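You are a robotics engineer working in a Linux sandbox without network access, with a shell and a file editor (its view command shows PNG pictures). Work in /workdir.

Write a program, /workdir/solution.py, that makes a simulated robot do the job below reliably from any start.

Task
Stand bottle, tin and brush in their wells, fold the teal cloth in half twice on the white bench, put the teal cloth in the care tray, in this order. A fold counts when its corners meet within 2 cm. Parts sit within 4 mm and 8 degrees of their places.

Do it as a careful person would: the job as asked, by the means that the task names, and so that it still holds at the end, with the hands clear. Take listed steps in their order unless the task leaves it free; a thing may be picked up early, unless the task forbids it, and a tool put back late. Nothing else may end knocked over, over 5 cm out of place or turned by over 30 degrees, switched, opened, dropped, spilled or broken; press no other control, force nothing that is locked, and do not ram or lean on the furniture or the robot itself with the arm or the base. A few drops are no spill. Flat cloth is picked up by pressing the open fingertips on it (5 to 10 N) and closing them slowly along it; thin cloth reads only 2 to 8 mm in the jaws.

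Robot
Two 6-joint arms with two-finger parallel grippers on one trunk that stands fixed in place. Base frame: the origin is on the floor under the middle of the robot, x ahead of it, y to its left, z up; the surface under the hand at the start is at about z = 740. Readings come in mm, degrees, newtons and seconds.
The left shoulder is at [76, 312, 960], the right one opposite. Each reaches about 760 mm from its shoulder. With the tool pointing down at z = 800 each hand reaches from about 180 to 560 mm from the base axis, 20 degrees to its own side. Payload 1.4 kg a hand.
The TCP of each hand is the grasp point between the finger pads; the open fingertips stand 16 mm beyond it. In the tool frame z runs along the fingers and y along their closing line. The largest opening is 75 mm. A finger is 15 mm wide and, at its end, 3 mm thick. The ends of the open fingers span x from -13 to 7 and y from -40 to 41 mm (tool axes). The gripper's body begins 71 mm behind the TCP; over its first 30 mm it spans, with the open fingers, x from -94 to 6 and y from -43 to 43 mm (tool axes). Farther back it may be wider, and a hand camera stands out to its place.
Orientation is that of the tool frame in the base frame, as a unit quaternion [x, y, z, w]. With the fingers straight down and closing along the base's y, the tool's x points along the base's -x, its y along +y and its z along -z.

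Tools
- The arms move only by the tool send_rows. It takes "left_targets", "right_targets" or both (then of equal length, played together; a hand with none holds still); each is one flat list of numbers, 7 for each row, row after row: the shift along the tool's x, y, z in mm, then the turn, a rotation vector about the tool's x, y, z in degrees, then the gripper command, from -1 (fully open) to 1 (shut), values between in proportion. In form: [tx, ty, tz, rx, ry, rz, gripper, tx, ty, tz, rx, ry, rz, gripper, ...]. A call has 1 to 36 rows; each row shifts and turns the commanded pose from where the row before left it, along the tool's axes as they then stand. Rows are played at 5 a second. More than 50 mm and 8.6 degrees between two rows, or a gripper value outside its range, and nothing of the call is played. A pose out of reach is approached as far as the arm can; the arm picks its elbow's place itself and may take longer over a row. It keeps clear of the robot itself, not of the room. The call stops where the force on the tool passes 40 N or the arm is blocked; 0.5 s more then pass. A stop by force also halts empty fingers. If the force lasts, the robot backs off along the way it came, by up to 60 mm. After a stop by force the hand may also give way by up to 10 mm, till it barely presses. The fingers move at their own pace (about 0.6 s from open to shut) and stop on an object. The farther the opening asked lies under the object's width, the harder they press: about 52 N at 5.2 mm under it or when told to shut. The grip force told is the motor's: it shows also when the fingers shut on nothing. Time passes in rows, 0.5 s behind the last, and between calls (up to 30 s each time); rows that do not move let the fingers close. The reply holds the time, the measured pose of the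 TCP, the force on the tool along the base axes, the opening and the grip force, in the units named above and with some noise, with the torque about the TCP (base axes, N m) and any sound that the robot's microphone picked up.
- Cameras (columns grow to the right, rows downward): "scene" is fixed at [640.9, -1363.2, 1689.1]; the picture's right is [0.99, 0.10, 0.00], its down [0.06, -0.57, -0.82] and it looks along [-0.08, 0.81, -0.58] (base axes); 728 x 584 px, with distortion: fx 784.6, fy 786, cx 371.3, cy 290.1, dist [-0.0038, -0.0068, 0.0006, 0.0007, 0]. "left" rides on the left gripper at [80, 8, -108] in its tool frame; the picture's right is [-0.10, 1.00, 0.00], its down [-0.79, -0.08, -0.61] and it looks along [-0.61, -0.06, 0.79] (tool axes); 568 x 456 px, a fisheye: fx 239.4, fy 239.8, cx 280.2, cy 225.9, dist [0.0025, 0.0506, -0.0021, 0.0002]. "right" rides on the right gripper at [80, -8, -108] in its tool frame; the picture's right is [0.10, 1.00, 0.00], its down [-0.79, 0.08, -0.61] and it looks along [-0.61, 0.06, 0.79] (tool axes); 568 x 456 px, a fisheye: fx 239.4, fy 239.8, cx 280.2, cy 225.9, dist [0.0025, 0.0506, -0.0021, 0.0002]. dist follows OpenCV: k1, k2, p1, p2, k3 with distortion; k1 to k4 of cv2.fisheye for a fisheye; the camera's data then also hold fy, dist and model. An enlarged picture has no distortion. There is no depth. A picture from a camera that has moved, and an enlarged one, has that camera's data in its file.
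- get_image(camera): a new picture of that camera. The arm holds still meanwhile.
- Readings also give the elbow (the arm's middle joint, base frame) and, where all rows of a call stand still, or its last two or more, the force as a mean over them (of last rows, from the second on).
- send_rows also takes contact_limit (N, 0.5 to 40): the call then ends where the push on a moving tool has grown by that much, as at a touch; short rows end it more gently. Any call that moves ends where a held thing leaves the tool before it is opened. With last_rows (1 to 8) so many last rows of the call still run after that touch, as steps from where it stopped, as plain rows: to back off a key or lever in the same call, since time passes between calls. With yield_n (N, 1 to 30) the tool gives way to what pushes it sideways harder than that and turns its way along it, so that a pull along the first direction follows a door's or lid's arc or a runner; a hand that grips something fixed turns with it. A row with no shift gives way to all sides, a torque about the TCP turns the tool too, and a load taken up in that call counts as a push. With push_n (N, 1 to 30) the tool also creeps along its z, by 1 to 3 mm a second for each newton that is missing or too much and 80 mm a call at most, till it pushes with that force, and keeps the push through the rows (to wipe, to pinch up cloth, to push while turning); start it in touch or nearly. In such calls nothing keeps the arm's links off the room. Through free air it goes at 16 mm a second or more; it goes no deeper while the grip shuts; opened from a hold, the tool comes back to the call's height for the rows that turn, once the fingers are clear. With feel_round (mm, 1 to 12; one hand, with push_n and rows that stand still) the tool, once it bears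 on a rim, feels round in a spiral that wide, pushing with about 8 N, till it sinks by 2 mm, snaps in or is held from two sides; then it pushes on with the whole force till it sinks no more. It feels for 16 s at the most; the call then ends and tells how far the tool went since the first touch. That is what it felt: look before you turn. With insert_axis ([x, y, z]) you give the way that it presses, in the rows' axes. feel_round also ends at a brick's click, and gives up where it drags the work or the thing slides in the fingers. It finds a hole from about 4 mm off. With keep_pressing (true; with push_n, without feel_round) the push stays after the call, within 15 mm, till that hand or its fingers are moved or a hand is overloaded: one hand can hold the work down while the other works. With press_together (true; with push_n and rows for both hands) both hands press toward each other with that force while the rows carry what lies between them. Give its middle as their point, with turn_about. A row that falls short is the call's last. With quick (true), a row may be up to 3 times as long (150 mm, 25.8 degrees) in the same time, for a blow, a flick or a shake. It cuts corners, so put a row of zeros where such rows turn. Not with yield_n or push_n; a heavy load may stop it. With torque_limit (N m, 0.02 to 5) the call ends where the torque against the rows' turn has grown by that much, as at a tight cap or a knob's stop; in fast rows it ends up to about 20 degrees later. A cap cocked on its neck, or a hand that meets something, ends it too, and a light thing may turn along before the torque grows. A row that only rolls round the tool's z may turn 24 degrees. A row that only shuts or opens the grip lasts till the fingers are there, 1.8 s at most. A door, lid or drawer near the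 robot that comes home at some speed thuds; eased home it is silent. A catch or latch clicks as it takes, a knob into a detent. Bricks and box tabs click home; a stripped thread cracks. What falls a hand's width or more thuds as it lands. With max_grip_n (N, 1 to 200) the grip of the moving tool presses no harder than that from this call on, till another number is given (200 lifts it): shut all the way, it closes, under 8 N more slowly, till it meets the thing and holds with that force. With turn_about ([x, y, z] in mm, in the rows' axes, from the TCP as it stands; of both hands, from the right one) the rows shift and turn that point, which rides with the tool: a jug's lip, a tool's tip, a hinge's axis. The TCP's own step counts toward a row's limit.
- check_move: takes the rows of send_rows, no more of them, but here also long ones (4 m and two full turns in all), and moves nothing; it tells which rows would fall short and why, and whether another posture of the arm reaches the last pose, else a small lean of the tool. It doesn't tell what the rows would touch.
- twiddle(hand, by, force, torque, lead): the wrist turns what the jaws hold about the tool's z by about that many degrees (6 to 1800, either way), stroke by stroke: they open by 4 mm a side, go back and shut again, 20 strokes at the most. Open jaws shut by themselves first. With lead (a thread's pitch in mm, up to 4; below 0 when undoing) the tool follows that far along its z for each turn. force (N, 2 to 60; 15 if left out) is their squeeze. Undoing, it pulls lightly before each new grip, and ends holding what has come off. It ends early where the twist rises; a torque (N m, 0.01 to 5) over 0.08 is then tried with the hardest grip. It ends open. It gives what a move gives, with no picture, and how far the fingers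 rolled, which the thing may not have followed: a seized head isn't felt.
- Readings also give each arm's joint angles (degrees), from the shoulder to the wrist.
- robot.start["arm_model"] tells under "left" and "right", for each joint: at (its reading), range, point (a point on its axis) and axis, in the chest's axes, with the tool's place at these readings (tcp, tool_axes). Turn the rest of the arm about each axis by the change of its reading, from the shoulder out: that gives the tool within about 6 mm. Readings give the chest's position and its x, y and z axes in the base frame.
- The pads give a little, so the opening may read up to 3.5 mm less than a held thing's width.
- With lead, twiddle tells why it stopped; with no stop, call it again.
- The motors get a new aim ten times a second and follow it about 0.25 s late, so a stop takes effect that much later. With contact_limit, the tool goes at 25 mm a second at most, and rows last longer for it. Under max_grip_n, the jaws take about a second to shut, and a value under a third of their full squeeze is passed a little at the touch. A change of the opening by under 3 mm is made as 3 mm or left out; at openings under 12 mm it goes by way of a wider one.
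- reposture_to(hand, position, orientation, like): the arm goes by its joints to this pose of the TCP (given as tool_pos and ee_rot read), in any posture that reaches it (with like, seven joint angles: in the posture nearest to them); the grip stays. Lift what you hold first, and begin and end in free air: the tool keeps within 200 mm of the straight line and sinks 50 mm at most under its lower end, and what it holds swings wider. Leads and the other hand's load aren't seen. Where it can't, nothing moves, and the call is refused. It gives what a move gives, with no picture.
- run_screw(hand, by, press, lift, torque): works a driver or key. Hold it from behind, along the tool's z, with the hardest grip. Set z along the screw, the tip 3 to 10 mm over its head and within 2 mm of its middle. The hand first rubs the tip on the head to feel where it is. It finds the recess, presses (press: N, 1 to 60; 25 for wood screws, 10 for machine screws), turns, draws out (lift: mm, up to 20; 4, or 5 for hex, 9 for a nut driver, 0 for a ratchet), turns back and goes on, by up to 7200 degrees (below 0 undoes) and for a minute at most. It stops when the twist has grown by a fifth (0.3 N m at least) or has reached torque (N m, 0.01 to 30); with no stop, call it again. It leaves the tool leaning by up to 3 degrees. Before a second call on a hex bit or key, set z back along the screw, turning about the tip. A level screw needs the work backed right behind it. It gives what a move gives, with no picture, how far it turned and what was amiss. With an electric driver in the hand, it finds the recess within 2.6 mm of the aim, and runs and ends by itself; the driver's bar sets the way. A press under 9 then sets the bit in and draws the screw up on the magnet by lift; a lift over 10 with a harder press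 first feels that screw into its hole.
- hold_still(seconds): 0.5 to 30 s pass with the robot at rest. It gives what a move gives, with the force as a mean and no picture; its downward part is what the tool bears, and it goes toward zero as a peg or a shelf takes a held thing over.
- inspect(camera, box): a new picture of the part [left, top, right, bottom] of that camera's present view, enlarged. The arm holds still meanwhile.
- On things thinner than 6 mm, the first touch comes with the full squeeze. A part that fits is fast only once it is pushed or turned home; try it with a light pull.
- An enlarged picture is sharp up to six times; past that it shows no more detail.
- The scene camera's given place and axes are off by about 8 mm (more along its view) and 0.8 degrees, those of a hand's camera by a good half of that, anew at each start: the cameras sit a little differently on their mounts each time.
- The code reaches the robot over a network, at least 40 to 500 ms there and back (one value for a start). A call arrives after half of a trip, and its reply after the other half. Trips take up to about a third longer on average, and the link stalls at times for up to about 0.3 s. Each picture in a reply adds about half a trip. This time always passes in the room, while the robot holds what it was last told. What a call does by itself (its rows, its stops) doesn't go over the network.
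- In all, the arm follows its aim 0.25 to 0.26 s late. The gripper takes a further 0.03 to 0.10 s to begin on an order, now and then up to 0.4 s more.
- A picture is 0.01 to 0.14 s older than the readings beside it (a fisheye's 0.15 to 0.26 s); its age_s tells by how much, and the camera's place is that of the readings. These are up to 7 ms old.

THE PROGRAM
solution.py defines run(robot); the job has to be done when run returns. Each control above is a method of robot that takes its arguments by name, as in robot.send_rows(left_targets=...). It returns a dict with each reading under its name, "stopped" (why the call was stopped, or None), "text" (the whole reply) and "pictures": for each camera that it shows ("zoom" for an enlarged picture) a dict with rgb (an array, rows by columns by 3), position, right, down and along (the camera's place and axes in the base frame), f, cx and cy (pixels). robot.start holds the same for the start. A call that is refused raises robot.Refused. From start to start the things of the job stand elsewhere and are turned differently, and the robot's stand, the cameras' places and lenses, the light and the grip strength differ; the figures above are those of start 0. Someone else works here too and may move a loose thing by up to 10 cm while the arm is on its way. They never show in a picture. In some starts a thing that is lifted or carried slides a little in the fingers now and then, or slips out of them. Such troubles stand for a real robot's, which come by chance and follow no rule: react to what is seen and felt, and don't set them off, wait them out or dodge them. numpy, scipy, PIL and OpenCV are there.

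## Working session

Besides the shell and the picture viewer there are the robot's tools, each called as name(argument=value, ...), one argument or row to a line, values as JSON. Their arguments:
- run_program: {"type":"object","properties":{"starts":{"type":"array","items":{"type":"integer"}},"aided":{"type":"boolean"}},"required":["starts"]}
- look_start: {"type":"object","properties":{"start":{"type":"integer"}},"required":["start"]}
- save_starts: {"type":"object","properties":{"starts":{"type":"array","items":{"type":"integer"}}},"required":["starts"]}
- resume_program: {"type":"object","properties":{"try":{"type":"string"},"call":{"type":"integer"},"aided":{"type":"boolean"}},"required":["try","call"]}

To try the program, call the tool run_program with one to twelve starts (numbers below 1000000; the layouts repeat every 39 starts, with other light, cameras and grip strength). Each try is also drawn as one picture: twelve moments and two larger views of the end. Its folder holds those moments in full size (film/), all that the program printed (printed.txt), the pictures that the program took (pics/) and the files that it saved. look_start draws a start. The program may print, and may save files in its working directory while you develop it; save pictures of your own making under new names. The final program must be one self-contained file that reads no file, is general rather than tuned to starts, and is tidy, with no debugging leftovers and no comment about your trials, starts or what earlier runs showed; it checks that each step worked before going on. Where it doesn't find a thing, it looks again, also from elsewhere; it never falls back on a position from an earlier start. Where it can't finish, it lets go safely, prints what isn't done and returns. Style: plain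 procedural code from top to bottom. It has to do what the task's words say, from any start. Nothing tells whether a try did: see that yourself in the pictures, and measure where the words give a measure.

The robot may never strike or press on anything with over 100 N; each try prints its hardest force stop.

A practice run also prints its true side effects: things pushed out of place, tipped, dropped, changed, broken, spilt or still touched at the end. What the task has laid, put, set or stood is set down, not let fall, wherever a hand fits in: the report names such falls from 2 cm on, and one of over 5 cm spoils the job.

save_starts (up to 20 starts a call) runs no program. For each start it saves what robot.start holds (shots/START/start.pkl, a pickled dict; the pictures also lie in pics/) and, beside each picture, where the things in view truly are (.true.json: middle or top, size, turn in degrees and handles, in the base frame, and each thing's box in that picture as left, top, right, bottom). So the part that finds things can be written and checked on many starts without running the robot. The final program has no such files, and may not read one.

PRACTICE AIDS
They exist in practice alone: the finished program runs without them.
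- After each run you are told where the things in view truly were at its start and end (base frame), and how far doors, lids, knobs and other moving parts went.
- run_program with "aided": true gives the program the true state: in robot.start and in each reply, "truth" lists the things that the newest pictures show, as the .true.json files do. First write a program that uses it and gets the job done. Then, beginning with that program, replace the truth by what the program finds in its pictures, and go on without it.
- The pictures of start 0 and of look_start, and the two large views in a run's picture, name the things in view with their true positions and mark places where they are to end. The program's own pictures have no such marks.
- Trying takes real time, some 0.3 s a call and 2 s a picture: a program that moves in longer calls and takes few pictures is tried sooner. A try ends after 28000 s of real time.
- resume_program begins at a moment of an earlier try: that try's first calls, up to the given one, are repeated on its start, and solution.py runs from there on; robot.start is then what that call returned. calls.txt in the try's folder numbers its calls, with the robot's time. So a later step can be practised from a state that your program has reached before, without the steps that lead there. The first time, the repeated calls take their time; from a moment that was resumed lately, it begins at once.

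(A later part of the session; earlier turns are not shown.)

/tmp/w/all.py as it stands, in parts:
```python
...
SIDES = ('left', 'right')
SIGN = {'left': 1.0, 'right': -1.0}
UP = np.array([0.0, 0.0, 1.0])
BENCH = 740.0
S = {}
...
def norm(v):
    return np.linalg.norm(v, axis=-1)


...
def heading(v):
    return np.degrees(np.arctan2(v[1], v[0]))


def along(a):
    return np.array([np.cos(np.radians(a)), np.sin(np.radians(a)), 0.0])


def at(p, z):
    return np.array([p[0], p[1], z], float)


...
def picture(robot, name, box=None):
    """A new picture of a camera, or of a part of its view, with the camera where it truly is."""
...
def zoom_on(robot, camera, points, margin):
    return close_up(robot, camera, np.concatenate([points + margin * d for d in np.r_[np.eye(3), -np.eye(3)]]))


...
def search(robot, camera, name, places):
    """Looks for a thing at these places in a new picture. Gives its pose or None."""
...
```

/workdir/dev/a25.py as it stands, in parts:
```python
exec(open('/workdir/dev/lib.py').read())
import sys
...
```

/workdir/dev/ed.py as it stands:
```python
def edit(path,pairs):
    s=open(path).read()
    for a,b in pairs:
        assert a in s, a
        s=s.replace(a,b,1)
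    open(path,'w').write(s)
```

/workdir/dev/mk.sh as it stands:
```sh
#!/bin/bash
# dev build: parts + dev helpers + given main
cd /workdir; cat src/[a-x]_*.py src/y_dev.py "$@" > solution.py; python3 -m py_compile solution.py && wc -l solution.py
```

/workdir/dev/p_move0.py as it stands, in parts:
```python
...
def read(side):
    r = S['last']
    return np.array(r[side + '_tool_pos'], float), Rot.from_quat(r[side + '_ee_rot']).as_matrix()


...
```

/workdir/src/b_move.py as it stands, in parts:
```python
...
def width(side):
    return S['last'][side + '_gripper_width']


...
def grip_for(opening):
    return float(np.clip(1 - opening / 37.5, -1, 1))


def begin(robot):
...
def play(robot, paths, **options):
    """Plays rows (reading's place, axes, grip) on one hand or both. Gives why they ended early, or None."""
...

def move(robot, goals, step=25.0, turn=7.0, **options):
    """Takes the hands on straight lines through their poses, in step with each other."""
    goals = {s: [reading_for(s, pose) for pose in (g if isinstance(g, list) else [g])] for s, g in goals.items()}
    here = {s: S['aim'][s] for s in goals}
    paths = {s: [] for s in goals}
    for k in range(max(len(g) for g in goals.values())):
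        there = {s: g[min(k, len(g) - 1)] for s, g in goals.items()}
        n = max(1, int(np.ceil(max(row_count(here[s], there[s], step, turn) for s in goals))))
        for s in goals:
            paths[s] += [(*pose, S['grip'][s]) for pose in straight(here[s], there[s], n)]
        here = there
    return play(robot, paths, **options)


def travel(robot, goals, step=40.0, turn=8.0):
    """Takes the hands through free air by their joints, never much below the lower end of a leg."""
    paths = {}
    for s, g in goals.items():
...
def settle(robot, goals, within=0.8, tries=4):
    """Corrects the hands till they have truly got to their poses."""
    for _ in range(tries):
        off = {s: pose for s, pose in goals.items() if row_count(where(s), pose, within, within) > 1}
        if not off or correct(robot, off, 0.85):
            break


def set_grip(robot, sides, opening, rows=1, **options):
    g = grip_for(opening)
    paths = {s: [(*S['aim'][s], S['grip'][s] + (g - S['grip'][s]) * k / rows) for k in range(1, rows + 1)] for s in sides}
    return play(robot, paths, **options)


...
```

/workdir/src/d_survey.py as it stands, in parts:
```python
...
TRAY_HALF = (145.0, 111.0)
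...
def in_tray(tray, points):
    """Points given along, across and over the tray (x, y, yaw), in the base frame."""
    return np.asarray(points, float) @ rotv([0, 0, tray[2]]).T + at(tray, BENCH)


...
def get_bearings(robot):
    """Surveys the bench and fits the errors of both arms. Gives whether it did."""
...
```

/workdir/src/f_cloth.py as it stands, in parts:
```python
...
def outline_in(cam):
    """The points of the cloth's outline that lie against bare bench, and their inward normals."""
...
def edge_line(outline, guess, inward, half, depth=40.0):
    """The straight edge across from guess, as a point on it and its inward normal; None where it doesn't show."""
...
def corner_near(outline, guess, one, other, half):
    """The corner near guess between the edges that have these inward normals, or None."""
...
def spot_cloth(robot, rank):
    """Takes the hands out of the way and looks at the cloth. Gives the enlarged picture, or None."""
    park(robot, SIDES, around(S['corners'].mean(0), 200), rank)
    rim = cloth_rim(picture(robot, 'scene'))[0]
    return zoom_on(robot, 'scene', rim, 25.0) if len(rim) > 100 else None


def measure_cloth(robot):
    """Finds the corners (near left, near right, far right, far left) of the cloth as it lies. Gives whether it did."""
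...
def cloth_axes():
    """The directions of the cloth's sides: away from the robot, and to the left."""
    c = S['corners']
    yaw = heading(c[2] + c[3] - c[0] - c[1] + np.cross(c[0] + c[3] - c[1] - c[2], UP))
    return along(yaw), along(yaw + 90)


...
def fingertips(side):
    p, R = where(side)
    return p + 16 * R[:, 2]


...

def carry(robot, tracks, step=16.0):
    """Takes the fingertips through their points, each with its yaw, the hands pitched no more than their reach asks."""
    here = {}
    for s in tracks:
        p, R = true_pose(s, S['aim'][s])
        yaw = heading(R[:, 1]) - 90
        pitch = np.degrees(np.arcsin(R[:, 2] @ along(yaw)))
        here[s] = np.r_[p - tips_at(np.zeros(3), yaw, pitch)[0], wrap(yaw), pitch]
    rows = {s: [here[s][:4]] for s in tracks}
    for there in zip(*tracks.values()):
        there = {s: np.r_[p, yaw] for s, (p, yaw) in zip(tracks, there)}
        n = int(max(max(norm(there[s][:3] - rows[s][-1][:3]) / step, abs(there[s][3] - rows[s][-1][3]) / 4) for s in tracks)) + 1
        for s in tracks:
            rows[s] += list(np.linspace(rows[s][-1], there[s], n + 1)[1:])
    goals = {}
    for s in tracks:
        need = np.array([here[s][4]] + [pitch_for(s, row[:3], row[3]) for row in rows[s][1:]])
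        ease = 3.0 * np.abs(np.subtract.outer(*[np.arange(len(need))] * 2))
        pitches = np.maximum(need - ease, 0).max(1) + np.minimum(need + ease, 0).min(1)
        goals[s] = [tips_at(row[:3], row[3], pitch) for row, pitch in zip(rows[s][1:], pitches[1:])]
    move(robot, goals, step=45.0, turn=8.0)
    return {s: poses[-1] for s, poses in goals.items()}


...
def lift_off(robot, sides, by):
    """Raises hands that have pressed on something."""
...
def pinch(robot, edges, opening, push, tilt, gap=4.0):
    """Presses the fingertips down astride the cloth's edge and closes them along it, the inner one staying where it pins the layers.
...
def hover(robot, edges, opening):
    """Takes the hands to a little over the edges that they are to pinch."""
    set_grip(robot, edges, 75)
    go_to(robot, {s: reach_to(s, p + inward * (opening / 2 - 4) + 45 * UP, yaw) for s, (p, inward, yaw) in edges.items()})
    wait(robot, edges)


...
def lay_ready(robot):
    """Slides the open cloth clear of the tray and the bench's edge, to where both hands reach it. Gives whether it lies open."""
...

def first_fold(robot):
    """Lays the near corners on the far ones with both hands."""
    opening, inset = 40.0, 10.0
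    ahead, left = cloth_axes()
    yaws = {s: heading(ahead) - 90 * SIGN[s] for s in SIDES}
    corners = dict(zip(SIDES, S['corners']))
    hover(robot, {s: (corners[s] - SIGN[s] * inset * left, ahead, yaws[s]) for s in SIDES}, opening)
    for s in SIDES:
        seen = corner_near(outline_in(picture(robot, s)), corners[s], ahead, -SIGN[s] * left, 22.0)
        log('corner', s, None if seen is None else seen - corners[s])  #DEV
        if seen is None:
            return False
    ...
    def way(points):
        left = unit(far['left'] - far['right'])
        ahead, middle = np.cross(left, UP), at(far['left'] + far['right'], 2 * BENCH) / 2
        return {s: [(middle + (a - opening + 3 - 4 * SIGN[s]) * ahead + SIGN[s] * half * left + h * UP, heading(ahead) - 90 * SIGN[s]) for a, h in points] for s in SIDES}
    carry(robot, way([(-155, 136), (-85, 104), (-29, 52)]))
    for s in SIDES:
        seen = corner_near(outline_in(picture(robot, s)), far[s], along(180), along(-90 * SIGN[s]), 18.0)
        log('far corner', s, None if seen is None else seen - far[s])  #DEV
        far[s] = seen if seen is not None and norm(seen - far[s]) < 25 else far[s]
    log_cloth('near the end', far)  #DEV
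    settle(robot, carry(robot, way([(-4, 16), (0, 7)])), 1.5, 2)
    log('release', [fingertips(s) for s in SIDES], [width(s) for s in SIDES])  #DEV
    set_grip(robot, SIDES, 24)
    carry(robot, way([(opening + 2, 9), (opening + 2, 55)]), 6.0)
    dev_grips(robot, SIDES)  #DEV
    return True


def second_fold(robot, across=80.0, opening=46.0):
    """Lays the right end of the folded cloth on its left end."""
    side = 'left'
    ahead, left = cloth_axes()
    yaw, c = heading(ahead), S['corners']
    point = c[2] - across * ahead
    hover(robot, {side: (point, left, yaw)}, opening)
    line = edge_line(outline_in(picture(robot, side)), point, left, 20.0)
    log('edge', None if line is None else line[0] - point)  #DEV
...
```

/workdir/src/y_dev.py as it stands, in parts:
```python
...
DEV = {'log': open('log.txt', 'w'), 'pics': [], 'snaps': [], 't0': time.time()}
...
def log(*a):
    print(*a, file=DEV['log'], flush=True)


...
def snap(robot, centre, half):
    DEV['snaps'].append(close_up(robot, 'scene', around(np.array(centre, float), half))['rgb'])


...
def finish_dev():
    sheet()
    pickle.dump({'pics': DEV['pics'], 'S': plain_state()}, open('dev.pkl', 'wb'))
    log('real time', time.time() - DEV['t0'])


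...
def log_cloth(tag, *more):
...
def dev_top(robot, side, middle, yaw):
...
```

View /workdir/runs/026_start9/sheet.png

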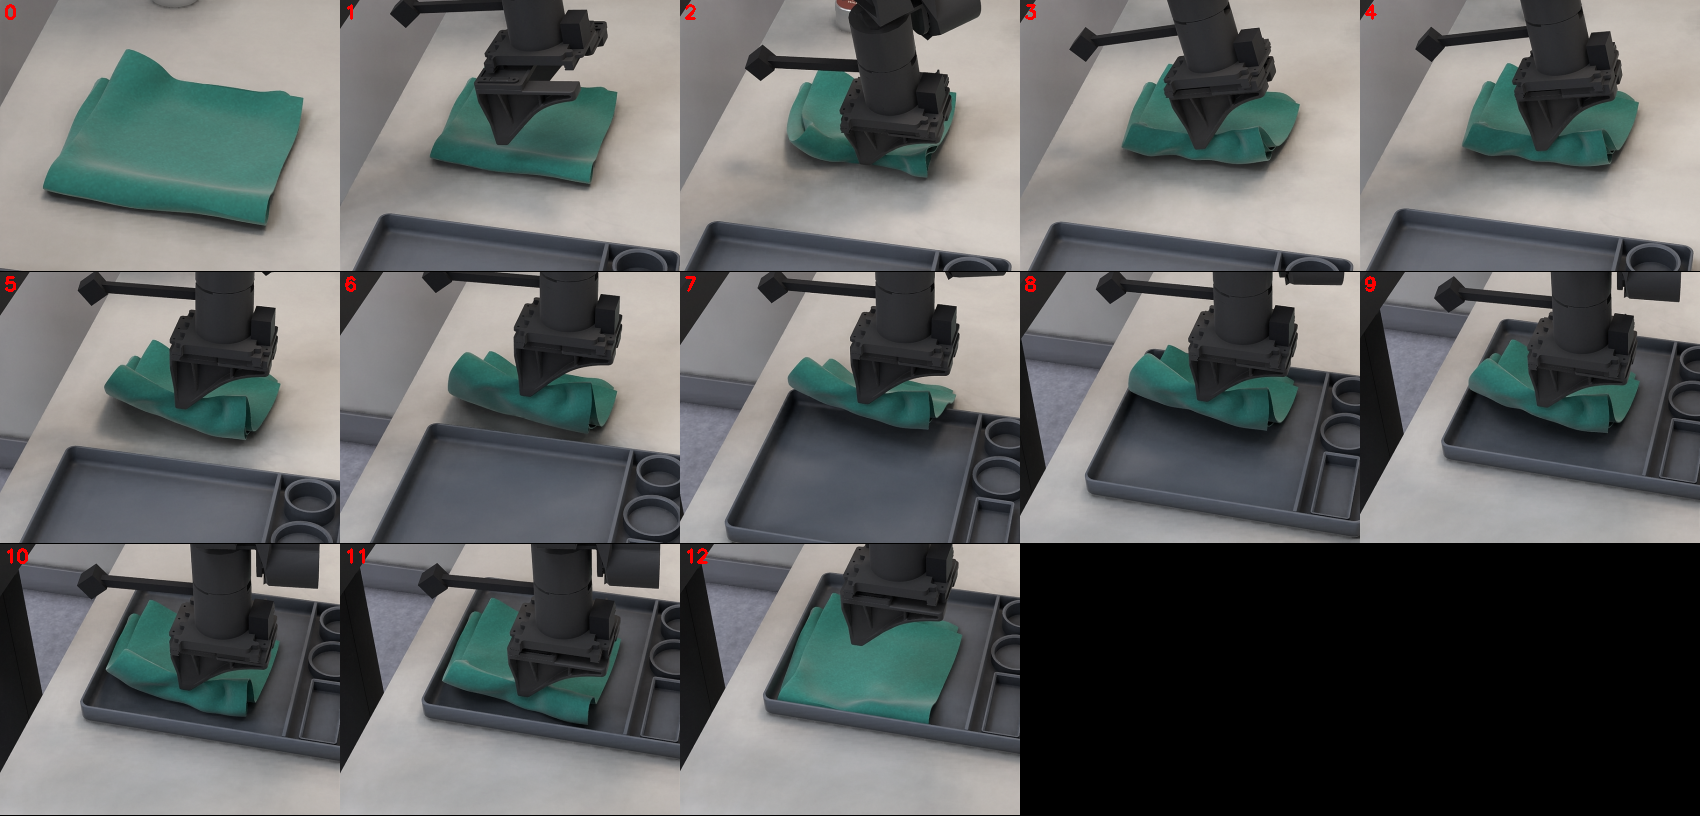

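```bash
cd /workdir && cp src/f_cloth.py dev/f_cloth_v1.py && cat > /tmp/e2.py <<'EOF'
import sys; sys.path.insert(0,'/workdir/dev')
from ed import edit
s=open('src/f_cloth.py').read()
s=s[:s.index('def second_fold')]+'''def second_fold(robot, across=82.0, opening=46.0):
    """Lays the left end of the folded cloth on its right end."""
    side = 'left'
    ahead, left = cloth_axes()
    yaw, c = heading(ahead), S['corners']
    point = c[3] - across * ahead
    hover(robot, {side: (point, -left, yaw)}, opening)
    cam = picture(robot, side)
    line = edge_line(outline_in(cam), point, -left, 20.0)
    log('edge', None if line is None else line[0] - point)  #DEV
    if line is None:
        return False
    pinch(robot, {side: (line[0], -left, yaw)}, opening, 10, 2.5)
    lift_off(robot, [side], 25)
    end = at(c[2] - across * ahead, BENCH)
    carry(robot, {side: [(end + a * left + h * UP, yaw) for a, h in ((300, 45), (265, 72), (191, 85))]})
    outline = outline_in(zoom_on(robot, 'scene', np.array([end + across * ahead, end - across * ahead]), 60.0))
    corner = corner_near(outline, end + across * ahead, -ahead, left, 30.0)
    line = edge_line(outline, end, left, 70.0)
    log_cloth('dragged2', corner, line, end + across * ahead)  #DEV
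    if corner is not None and line is not None:
        left = line[1]
        ahead = np.cross(left, UP)
        end, yaw = at(corner - across * ahead, BENCH), heading(ahead)

    def way(points):
        return {side: [(end + (opening - 6 - a) * left + h * UP, yaw) for a, h in points]}
    settle(robot, carry(robot, way([(-85, 65), (-29, 40), (-4, 19), (0, 11)])), 1.5, 2)
    log('release', fingertips(side), width(side))  #DEV
    snap(robot, end + 86 * left, 130)  #DEV
    unroll(robot, way, opening, 12)
    dev_top(robot, side, end + 112 * left, yaw)  #DEV
    return True


def stow_cloth(robot, opening=46.0, gap=6.0, push=13, tilt=7, high=90):
    """Draws the folded cloth by its open edge over the tray's wall into the tray."""
    side = 'right'
    ahead, left = cloth_axes()
    yaw, c = heading(ahead), S['corners']
    point = c[2] - 80 * ahead
    hover(robot, {side: (point, left, yaw)}, opening)
    line = edge_line(outline_in(picture(robot, side)), point, left, 20.0)
    log('edge', None if line is None else line[0] - point)  #DEV
    if line is None:
        return False
    pinch(robot, {side: (line[0], left, yaw)}, opening, push, tilt, gap)
    lift_off(robot, [side], 25)
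    goal, turn = in_tray(S['tray'], [-30, 0, 4]), S['tray'][2]
    back = along(turn + 90)
    carry(robot, {side: [(goal + (TRAY_HALF[1] + 60) * back + high * UP, turn)]}, 14.0)
    snap(robot, fingertips(side) - 40 * UP, 130)  #DEV
    carry(robot, {side: [(goal + a * back + h * UP, turn) for a, h in ((60, high), (0, 70), (-40, 35), (-50, 12))]}, 14.0)
    snap(robot, goal, 140)  #DEV
    set_grip(robot, [side], 30)
    carry(robot, {side: [(at(fingertips(side), BENCH + 90) - 10 * back, turn)]})
    return True
'''
open('src/f_cloth.py','w').write(s)
edit('src/f_cloth.py',[
("    opening, inset = 40.0, 10.0\n","    opening, inset = 40.0, DEV['inset']\n"),
("(a - opening + 3 - 4 * SIGN[s])","(a - opening + 3)"),
("""    set_grip(robot, SIDES, 24)
    carry(robot, way([(opening + 2, 9), (opening + 2, 55)]), 6.0)
""","""    unroll(robot, way, opening, 9)
"""),
("def first_fold(robot):",'''def unroll(robot, way, length, height):
    """Lets go of an edge and strokes its curl flat."""
    sides = list(way([]))
    if DEV['R'] == 0:
        set_grip(robot, sides, 24)
        carry(robot, way([(length + 2, height), (length + 2, 55)]), 6.0)
    elif DEV['R'] == 1:
        carry(robot, way([(30, height)]), 6.0, 66)
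        for s in sides: DEV['snaps'].append(picture(robot, s, [150, 110, 410, 320])['rgb'])
        carry(robot, way([(length + 20, height + 3), (length + 25, 55)]), 6.0)
    else:
        carry(robot, way([(30, height)]), 6.0, 66)
        carry(robot, way([(length + 10, 30), (length + 10, 55)]), 6.0)


def first_fold(robot):'''),
("def carry(robot, tracks, step=16.0):","def carry(robot, tracks, step=16.0, opening=None):"),
("move(robot, goals, step=45.0, turn=8.0)","move(robot, goals, step=45.0, turn=8.0, opening=opening)"),
])
edit('src/b_move.py',[
('''def move(robot, goals, step=25.0, turn=7.0, **options):
    """Takes the hands on straight lines through their poses, in step with each other."""''','''def move(robot, goals, step=25.0, turn=7.0, opening=None, **options):
    """Takes the hands on straight lines through their poses, in step with each other, and evenly to an opening if one is given."""'''),
("""        here = there
    return play(robot, paths, **options)


def travel""","""        here = there
    if opening is not None:
        paths = {s: [(p, R, g + (grip_for(opening) - g) * k / len(rows)) for k, (p, R, g) in enumerate(rows, 1)] for s, rows in paths.items()}
    return play(robot, paths, **options)


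def travel"""),
])
EOF
python3 /tmp/e2.py && cat > dev/m14.py <<'EOF'


def run(robot):
    import os, re
    n = int(re.search(r'start(\d+)', os.getcwd()).group(1)); k = n // 39; j = [9, 22, 31, 35].index(n % 39)
    try:
        begin(robot)
        assert get_bearings(robot)
        log_cloth('surveyed')
        DEV['R'], DEV['inset'] = k % 3, (10, 32)[j % 2]
        par = [(46, 6, 13, 7, 80), (46, 6, 13, 11, 110), (54, 6, 13, 8, 110), (40, 6, 13, 9, 80)][(k + j) % 4]
        log('PAR', DEV['R'], DEV['inset'], par)
        ok = lay_ready(robot) and first_fold(robot) and measure_cloth(robot)
        ok = ok and second_fold(robot) and measure_cloth(robot) and stow_cloth(robot, *par)
        set_grip(robot, SIDES, 75)
        cam = spot_cloth(robot, 0); log_cloth('end', cam)
    finally:
        finish_dev()
EOF
cat > dev/a26.py <<'EOF'
import sys,glob,re,ast,numpy as np
for d in sorted(glob.glob(f'/workdir/runs/{sys.argv[1]}_start*'),key=lambda d:(int(d.split('start')[1])%39,int(d.split('start')[1]))):
    L=open(d+'/log.txt').read().replace('np.float64','').split('\n')
    out=[d.split('start')[-1]]
    for i,l in enumerate(L):
        if l.startswith('PINCH'):
            a=ast.literal_eval('['+l[5:].replace('] [','],[')+']')
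            out.append('P'+','.join(f'{x[2]}/{y:.0f}' for x,y in zip(*a)))
        if l.startswith('PAR'): out.append(l[4:].replace(', ',','))
        if l.startswith(('measured','end')) and i+1<len(L) and 'TRUE' in L[i+1]:
            c=np.array(ast.literal_eval(L[i+1].split('TRUE')[1].split('top')[0].strip()))
            D=np.linalg.norm(c[:,None]-c[None],axis=2)
            if D[0,3]>200: continue
            if D[0,1]>200: out.append(f"F1 L{(c[0]-c[3]).tolist()} R{(c[1]-c[2]).tolist()}".replace(', ',','))
            else: out.append(f"{'END' if l.startswith('end') else 'F2'}{(c[[1,0,3],:2]-c[2,:2]).tolist()}z{np.ptp(c[:,2])} ={D.max():.0f}".replace(', ',',').replace('],[',' ').replace('[[','[').replace(']]',']'))
        if 'stopped' in l or 'TEXT' in l: out.append('!'+l.split('stopped')[-1][:50] if 'stopped' in l else '!'+l[12:70])
    print(' '.join(out))
EOF
dev/mk.sh dev/m14.py
```

```text
2151 solution.py
```

run_program(
  starts=[9,48,87,22,61,100,31,70,109,35,74,113],
  aided=true,
)

```text
start 9: the program ran to its end; ended at 200 s after 126 calls; force stops 0; side effects: none; picture: runs/027_start9/film.png
truly, at the start (base frame, mm): polish bottle middle [583.0, 402.0, 797.0], turned 16.0 degrees; wax tin middle [348.0, 379.0, 756.0], turned -12.0 degrees; upholstery brush middle [430.0, 552.0, 758.0], turned 23.0 degrees; teal cloth middle [472.0, 139.0, 741.0], its own corners [[297.0, 318.0, 741.0], [297.0, -25.0, 741.0], [638.0, -33.0, 741.0], [639.0, 311.0, 741.0]], 100% lying open; white bench top [595.0, 135.0, 740.0], turned -90.0 degrees; care tray top [411.0, -175.0, 744.0], turned -90.0 degrees; care tray middle [445.0, -175.0, 752.0], turned -90.0 degrees
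truly, at the end (base frame, mm): polish bottle middle [583.0, 402.0, 797.0], turned 16.0 degrees; wax tin middle [348.0, 379.0, 756.0], turned -12.0 degrees; upholstery brush middle [430.0, 552.0, 758.0], turned 23.0 degrees; teal cloth middle [406.0, -169.0, 752.0], its own corners [[490.0, -259.0, 745.0], [478.0, -241.0, 748.0], [477.0, -238.0, 745.0], [486.0, -245.0, 753.0]], 25% lying open; white bench top [595.0, 135.0, 740.0], turned -90.0 degrees; care tray top [411.0, -175.0, 744.0], turned -90.0 degrees; care tray middle [445.0, -175.0, 752.0], turned -90.0 degrees

start 48: the program ran to its end; ended at 164 s after 127 calls; force stops 0; side effects: none; picture: runs/027_start48/film.png
truly, at the start (base frame, mm): polish bottle middle [583.0, 402.0, 797.0], turned 16.0 degrees; wax tin middle [348.0, 379.0, 756.0], turned -12.0 degrees; upholstery brush middle [430.0, 552.0, 758.0], turned 23.0 degrees; teal cloth middle [472.0, 139.0, 741.0], its own corners [[297.0, 318.0, 741.0], [297.0, -25.0, 741.0], [638.0, -33.0, 741.0], [639.0, 311.0, 741.0]], 100% lying open; white bench top [595.0, 135.0, 740.0], turned -90.0 degrees; care tray top [411.0, -175.0, 744.0], turned -90.0 degrees; care tray middle [445.0, -175.0, 752.0], turned -90.0 degrees
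truly, at the end (base frame, mm): polish bottle middle [583.0, 402.0, 797.0], turned 16.0 degrees; wax tin middle [348.0, 379.0, 756.0], turned -12.0 degrees; upholstery brush middle [430.0, 552.0, 758.0], turned 23.0 degrees; teal cloth middle [405.0, -170.0, 754.0], its own corners [[474.0, -263.0, 745.0], [464.0, -251.0, 753.0], [465.0, -250.0, 745.0], [430.0, -161.0, 749.0]], 25% lying open; white bench top [595.0, 135.0, 740.0], turned -90.0 degrees; care tray top [412.0, -181.0, 744.0], turned -89.0 degrees; care tray middle [446.0, -181.0, 752.0], turned -89.0 degrees

start 87: the program ran to its end; ended at 208 s after 127 calls; force stops 0; side effects: none; picture: runs/027_start87/film.png
truly, at the start (base frame, mm): polish bottle middle [583.0, 402.0, 797.0], turned 16.0 degrees; wax tin middle [348.0, 379.0, 756.0], turned -12.0 degrees; upholstery brush middle [430.0, 552.0, 758.0], turned 23.0 degrees; teal cloth middle [472.0, 139.0, 741.0], its own corners [[297.0, 318.0, 741.0], [297.0, -25.0, 741.0], [638.0, -33.0, 741.0], [639.0, 311.0, 741.0]], 100% lying open; white bench top [595.0, 135.0, 740.0], turned -90.0 degrees; care tray top [411.0, -175.0, 744.0], turned -90.0 degrees; care tray middle [445.0, -175.0, 752.0], turned -90.0 degrees
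truly, at the end (base frame, mm): polish bottle middle [583.0, 402.0, 797.0], turned 16.0 degrees; wax tin middle [348.0, 379.0, 756.0], turned -12.0 degrees; upholstery brush middle [430.0, 552.0, 758.0], turned 23.0 degrees; teal cloth middle [417.0, -176.0, 753.0], its own corners [[474.0, -281.0, 745.0], [475.0, -264.0, 745.0], [470.0, -257.0, 745.0], [436.0, -164.0, 749.0]], 26% lying open; white bench top [595.0, 135.0, 740.0], turned -90.0 degrees; care tray top [411.0, -175.0, 744.0], turned -90.0 degrees; care tray middle [445.0, -175.0, 752.0], turned -90.0 degrees

start 22: the program ran to its end; ended at 243 s after 138 calls; force stops 0; side effects: none; picture: runs/027_start22/film.png
truly, at the start (base frame, mm): polish bottle middle [565.0, 404.0, 797.0], turned 11.0 degrees; wax tin middle [473.0, 426.0, 756.0], turned -64.0 degrees; upholstery brush middle [325.0, 354.0, 758.0], turned -99.0 degrees; teal cloth middle [490.0, 110.0, 741.0], its own corners [[335.0, 307.0, 741.0], [298.0, -35.0, 741.0], [636.0, -79.0, 741.0], [674.0, 262.0, 741.0]], 100% lying open; white bench top [545.0, 85.0, 740.0], turned -90.0 degrees; care tray top [361.0, -225.0, 744.0], turned -90.0 degrees; care tray middle [395.0, -225.0, 752.0], turned -90.0 degrees
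truly, at the end (base frame, mm): polish bottle middle [565.0, 404.0, 797.0], turned 11.0 degrees; wax tin middle [473.0, 426.0, 756.0], turned -64.0 degrees; upholstery brush middle [333.0, 356.0, 755.0], turned -134.0 degrees; teal cloth middle [349.0, -218.0, 750.0], its own corners [[433.0, -309.0, 748.0], [425.0, -290.0, 747.0], [422.0, -290.0, 745.0], [417.0, -309.0, 760.0]], 27% lying open; white bench top [545.0, 85.0, 740.0], turned -90.0 degrees; care tray top [361.0, -225.0, 744.0], turned -90.0 degrees; care tray middle [395.0, -225.0, 752.0], turned -90.0 degrees

start 61: the program ran to its end; ended at 223 s after 130 calls; force stops 0; side effects: none; picture: runs/027_start61/film.png
truly, at the start (base frame, mm): polish bottle middle [565.0, 404.0, 797.0], turned 11.0 degrees; wax tin middle [473.0, 426.0, 756.0], turned -64.0 degrees; upholstery brush middle [325.0, 354.0, 758.0], turned -99.0 degrees; teal cloth middle [490.0, 110.0, 741.0], its own corners [[335.0, 307.0, 741.0], [298.0, -35.0, 741.0], [636.0, -79.0, 741.0], [674.0, 262.0, 741.0]], 100% lying open; white bench top [545.0, 85.0, 740.0], turned -90.0 degrees; care tray top [361.0, -225.0, 744.0], turned -90.0 degrees; care tray middle [395.0, -225.0, 752.0], turned -90.0 degrees
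truly, at the end (base frame, mm): polish bottle middle [565.0, 404.0, 797.0], turned 11.0 degrees; wax tin middle [473.0, 426.0, 756.0], turned -64.0 degrees; upholstery brush middle [325.0, 354.0, 758.0], turned -99.0 degrees; teal cloth middle [355.0, -233.0, 753.0], its own corners [[450.0, -301.0, 750.0], [433.0, -307.0, 749.0], [432.0, -295.0, 745.0], [443.0, -294.0, 760.0]], 25% lying open; white bench top [545.0, 85.0, 740.0], turned -90.0 degrees; care tray top [361.0, -225.0, 744.0], turned -90.0 degrees; care tray middle [395.0, -225.0, 752.0], turned -90.0 degrees

start 100: the program ran to its end; ended at 189 s after 127 calls; force stops 0; side effects: none; picture: runs/027_start100/film.png
truly, at the start (base frame, mm): polish bottle middle [565.0, 404.0, 797.0], turned 11.0 degrees; wax tin middle [473.0, 426.0, 756.0], turned -64.0 degrees; upholstery brush middle [325.0, 354.0, 758.0], turned -99.0 degrees; teal cloth middle [490.0, 110.0, 741.0], its own corners [[335.0, 307.0, 741.0], [298.0, -35.0, 741.0], [636.0, -79.0, 741.0], [674.0, 262.0, 741.0]], 100% lying open; white bench top [545.0, 85.0, 740.0], turned -90.0 degrees; care tray top [361.0, -225.0, 744.0], turned -90.0 degrees; care tray middle [395.0, -225.0, 752.0], turned -90.0 degrees
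truly, at the end (base frame, mm): polish bottle middle [565.0, 404.0, 797.0], turned 11.0 degrees; wax tin middle [473.0, 426.0, 756.0], turned -64.0 degrees; upholstery brush middle [325.0, 354.0, 758.0], turned -99.0 degrees; teal cloth middle [360.0, -216.0, 753.0], its own corners [[452.0, -296.0, 749.0], [432.0, -287.0, 748.0], [437.0, -281.0, 745.0], [449.0, -288.0, 756.0]], 26% lying open; white bench top [545.0, 85.0, 740.0], turned -90.0 degrees; care tray top [361.0, -225.0, 744.0], turned -90.0 degrees; care tray middle [395.0, -225.0, 752.0], turned -90.0 degrees

start 31: the program ran to its end; ended at 238 s after 141 calls; force stops 0; side effects: none; picture: runs/027_start31/film.png
truly, at the start (base frame, mm): polish bottle middle [504.0, 446.0, 797.0], turned -155.0 degrees; wax tin middle [378.0, 519.0, 756.0], turned 102.0 degrees; upholstery brush middle [320.0, 422.0, 758.0], turned -87.0 degrees; teal cloth middle [465.0, 178.0, 741.0], its own corners [[260.0, 322.0, 741.0], [323.0, -16.0, 741.0], [660.0, 40.0, 741.0], [597.0, 378.0, 741.0]], 100% lying open; white bench top [545.0, 135.0, 740.0], turned -90.0 degrees; care tray top [361.0, -175.0, 744.0], turned -90.0 degrees; care tray middle [395.0, -175.0, 752.0], turned -90.0 degrees
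truly, at the end (base frame, mm): polish bottle middle [504.0, 446.0, 797.0], turned -155.0 degrees; wax tin middle [378.0, 519.0, 756.0], turned 102.0 degrees; upholstery brush middle [320.0, 422.0, 758.0], turned -87.0 degrees; teal cloth middle [358.0, -177.0, 753.0], its own corners [[453.0, -246.0, 759.0], [448.0, -240.0, 758.0], [424.0, -231.0, 745.0], [437.0, -248.0, 760.0]], 26% lying open; white bench top [545.0, 135.0, 740.0], turned -90.0 degrees; care tray top [361.0, -175.0, 744.0], turned -90.0 degrees; care tray middle [395.0, -175.0, 752.0], turned -90.0 degrees

start 70: the program ran to its end; ended at 204 s after 141 calls; force stops 0; side effects: none; picture: runs/027_start70/film.png
truly, at the start (base frame, mm): polish bottle middle [504.0, 446.0, 797.0], turned -155.0 degrees; wax tin middle [379.0, 519.0, 756.0], turned 102.0 degrees; upholstery brush middle [320.0, 422.0, 758.0], turned -87.0 degrees; teal cloth middle [465.0, 178.0, 741.0], its own corners [[260.0, 321.0, 741.0], [323.0, -16.0, 741.0], [660.0, 40.0, 741.0], [597.0, 377.0, 741.0]], 100% lying open; white bench top [545.0, 135.0, 740.0], turned -90.0 degrees; care tray top [361.0, -175.0, 744.0], turned -90.0 degrees; care tray middle [395.0, -175.0, 752.0], turned -90.0 degrees
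truly, at the end (base frame, mm): polish bottle middle [504.0, 446.0, 797.0], turned -155.0 degrees; wax tin middle [379.0, 519.0, 756.0], turned 102.0 degrees; upholstery brush middle [320.0, 422.0, 758.0], turned -87.0 degrees; teal cloth middle [355.0, -168.0, 752.0], its own corners [[435.0, -257.0, 746.0], [421.0, -247.0, 748.0], [428.0, -235.0, 745.0], [431.0, -252.0, 756.0]], 26% lying open; white bench top [545.0, 135.0, 740.0], turned -90.0 degrees; care tray top [361.0, -190.0, 744.0], turned -89.0 degrees; care tray middle [395.0, -189.0, 752.0], turned -89.0 degrees

start 109: the program ran to its end; ended at 217 s after 140 calls; force stops 0; side effects: none; picture: runs/027_start109/film.png
truly, at the start (base frame, mm): polish bottle middle [504.0, 446.0, 797.0], turned -155.0 degrees; wax tin middle [379.0, 519.0, 756.0], turned 102.0 degrees; upholstery brush middle [320.0, 422.0, 758.0], turned -87.0 degrees; teal cloth middle [465.0, 178.0, 741.0], its own corners [[260.0, 321.0, 741.0], [323.0, -16.0, 741.0], [660.0, 40.0, 741.0], [597.0, 377.0, 741.0]], 100% lying open; white bench top [545.0, 135.0, 740.0], turned -90.0 degrees; care tray top [361.0, -175.0, 744.0], turned -90.0 degrees; care tray middle [395.0, -175.0, 752.0], turned -90.0 degrees
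truly, at the end (base frame, mm): polish bottle middle [504.0, 446.0, 797.0], turned -155.0 degrees; wax tin middle [379.0, 519.0, 756.0], turned 102.0 degrees; upholstery brush middle [320.0, 422.0, 758.0], turned -87.0 degrees; teal cloth middle [372.0, -170.0, 754.0], its own corners [[430.0, -272.0, 745.0], [436.0, -240.0, 745.0], [376.0, -208.0, 745.0], [390.0, -153.0, 751.0]], 26% lying open; white bench top [545.0, 135.0, 740.0], turned -90.0 degrees; care tray top [361.0, -175.0, 744.0], turned -90.0 degrees; care tray middle [395.0, -175.0, 752.0], turned -90.0 degrees

start 35: the program ran to its end; ended at 166 s after 136 calls; force stops 0; side effects: none; picture: runs/027_start35/film.png
truly, at the start (base frame, mm): polish bottle middle [411.0, 470.0, 797.0], turned -111.0 degrees; wax tin middle [302.0, 489.0, 756.0], turned 40.0 degrees; upholstery brush middle [300.0, 381.0, 758.0], turned 31.0 degrees; teal cloth middle [395.0, 98.0, 741.0], its own corners [[220.0, 277.0, 741.0], [220.0, -66.0, 741.0], [561.0, -74.0, 741.0], [562.0, 270.0, 741.0]], 100% lying open; white bench top [495.0, 85.0, 740.0], turned -90.0 degrees; care tray top [311.0, -225.0, 744.0], turned -90.0 degrees; care tray middle [345.0, -225.0, 752.0], turned -90.0 degrees
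truly, at the end (base frame, mm): polish bottle middle [411.0, 470.0, 797.0], turned -111.0 degrees; wax tin middle [302.0, 489.0, 756.0], turned 40.0 degrees; upholstery brush middle [300.0, 381.0, 758.0], turned 31.0 degrees; teal cloth middle [305.0, -200.0, 757.0], its own corners [[371.0, -311.0, 748.0], [345.0, -306.0, 745.0], [398.0, -110.0, 769.0], [360.0, -289.0, 751.0]], 29% lying open; white bench top [495.0, 85.0, 740.0], turned -90.0 degrees; care tray top [311.0, -225.0, 744.0], turned -90.0 degrees; care tray middle [345.0, -225.0, 752.0], turned -90.0 degrees

start 74: the program ran to its end; ended at 172 s after 140 calls; force stops 0; side effects: none; picture: runs/027_start74/film.png
truly, at the start (base frame, mm): polish bottle middle [411.0, 470.0, 797.0], turned -111.0 degrees; wax tin middle [302.0, 489.0, 756.0], turned 40.0 degrees; upholstery brush middle [300.0, 381.0, 758.0], turned 31.0 degrees; teal cloth middle [395.0, 98.0, 741.0], its own corners [[220.0, 277.0, 741.0], [220.0, -66.0, 741.0], [561.0, -74.0, 741.0], [562.0, 270.0, 741.0]], 100% lying open; white bench top [495.0, 85.0, 740.0], turned -90.0 degrees; care tray top [311.0, -225.0, 744.0], turned -90.0 degrees; care tray middle [345.0, -225.0, 752.0], turned -90.0 degrees
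truly, at the end (base frame, mm): polish bottle middle [411.0, 470.0, 797.0], turned -111.0 degrees; wax tin middle [302.0, 489.0, 756.0], turned 40.0 degrees; upholstery brush middle [300.0, 381.0, 758.0], turned 31.0 degrees; teal cloth middle [299.0, -216.0, 753.0], its own corners [[379.0, -300.0, 749.0], [371.0, -284.0, 749.0], [377.0, -279.0, 745.0], [382.0, -294.0, 761.0]], 26% lying open; white bench top [495.0, 85.0, 740.0], turned -90.0 degrees; care tray top [311.0, -225.0, 744.0], turned -90.0 degrees; care tray middle [345.0, -225.0, 752.0], turned -90.0 degrees

start 113: the program ran to its end; ended at 193 s after 137 calls; force stops 0; side effects: none; picture: runs/027_start113/film.png
truly, at the start (base frame, mm): polish bottle middle [411.0, 470.0, 797.0], turned -111.0 degrees; wax tin middle [302.0, 489.0, 756.0], turned 40.0 degrees; upholstery brush middle [300.0, 381.0, 758.0], turned 31.0 degrees; teal cloth middle [395.0, 98.0, 741.0], its own corners [[220.0, 277.0, 741.0], [220.0, -66.0, 741.0], [561.0, -74.0, 741.0], [562.0, 270.0, 741.0]], 100% lying open; white bench top [495.0, 85.0, 740.0], turned -90.0 degrees; care tray top [311.0, -225.0, 744.0], turned -90.0 degrees; care tray middle [345.0, -225.0, 752.0], turned -90.0 degrees
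truly, at the end (base frame, mm): polish bottle middle [411.0, 470.0, 797.0], turned -111.0 degrees; wax tin middle [302.0, 489.0, 756.0], turned 40.0 degrees; upholstery brush middle [300.0, 381.0, 758.0], turned 31.0 degrees; teal cloth middle [299.0, -216.0, 753.0], its own corners [[387.0, -304.0, 748.0], [369.0, -290.0, 747.0], [372.0, -285.0, 745.0], [369.0, -300.0, 762.0]], 26% lying open; white bench top [495.0, 85.0, 740.0], turned -90.0 degrees; care tray top [311.0, -225.0, 744.0], turned -90.0 degrees; care tray middle [345.0, -225.0, 752.0], turned -90.0 degrees
```

```bash
cd /workdir && python3 dev/a26.py 027
```

```text
9 0 10 (46,6,13,7,80) P2.2/39,1.9/34 F1 L[4,-4,13] R[-10,4,15] P3.5/35 F2[-4,4 4,-11 -2,-3]z8 =17 P3.2/52 END[1,-3 12,-21 9,-7]z8 =24
48 1 10 (46,6,13,11,110) P2.1/38,1.8/34 F1 L[0,1,5] R[-8,5,14] P3.1/36 F2[-3,6 7,-8 -35,95]z6 =111 P3.7/58 END[-1,-1 9,-13 -36,88]z8 =111
87 2 10 (54,6,13,8,110) P1.9/36,1.9/35 F1 L[7,-1,9] R[-7,4,15] P3.4/35 F2[1,7 -4,-18 -50,90]z4 =117 P4.2/66 END[5,-7 4,-24 -34,93]z4 =123
22 0 32 (46,6,13,11,110) P1.9/39,1.9/33 F1 L[5,-5,17] R[-5,8,16] P5.0/33 F2[3,8 7,-12 -7,-5]z9 =20 P5.0/52 END[3,0 12,-18 -4,-19]z15 =25
61 1 32 (54,6,13,8,110) P1.9/37,1.9/33 F1 L[6,-7,12] R[-7,8,16] P3.4/34 F2[-1,5 7,-8 -11,9]z36 =43 P4.4/56 END[1,-12 18,-6 11,1]z15 =20
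100 2 32 (40,6,13,9,80) P2.1/38,2.2/33 F1 L[-1,-10,27] R[-6,6,15] P3.3/34 F2[-1,5 11,-6 1,1]z12 =16 P3.3/43 END[-5,-6 15,-15 12,-7]z11 =22
31 0 10 (54,6,13,8,110) P2.3/36,2.1/38 F1 L[12,-6,14] R[-6,5,14] P5.1/35 F2[-1,4 -7,-15 -17,-7]z10 =21 P3.6/58 END[24,-9 29,-15 13,-17]z15 =36
70 1 10 (40,6,13,9,80) P2.0/38,1.9/37 F1 L[11,-4,10] R[-8,4,16] P3.9/33 F2[0,3 4,-9 -10,1]z20 =24 P3.3/45 END[-7,-12 7,-22 3,-17]z11 =23
109 2 10 (46,6,13,7,80) P2.0/36,2.1/37 F1 L[4,-3,9] R[-23,11,22] P2.9/37 F2[-4,14 -2,-13 -59,110]z7 =136 P3.5/49 END[60,-31 54,-63 13,55]z6 =125
35 0 32 (40,6,13,9,80) P1.9/36,1.9/32 F1 L[15,-12,15] R[-3,10,14] P4.7/39 F2[1,5 19,-2 1,1]z8 =20 P4.5/48 END[-54,-196 -28,-201 -39,-179]z24 =205
74 1 32 (46,6,13,7,80) P1.9/36,2.0/32 F1 L[12,-6,6] R[-8,5,15] P5.0/34 F2[-3,3 7,-9 -8,-6]z7 =16 P3.0/52 END[-6,-5 2,-21 5,-15]z16 =22
113 2 32 (46,6,13,11,110) P1.9/34,2.2/31 F1 L[6,-4,0] R[-5,5,15] P4.7/34 F2[1,4 12,-12 -13,-2]z19 =32 P4.4/51 END[-3,-5 15,-19 -3,-15]z17 =24
```

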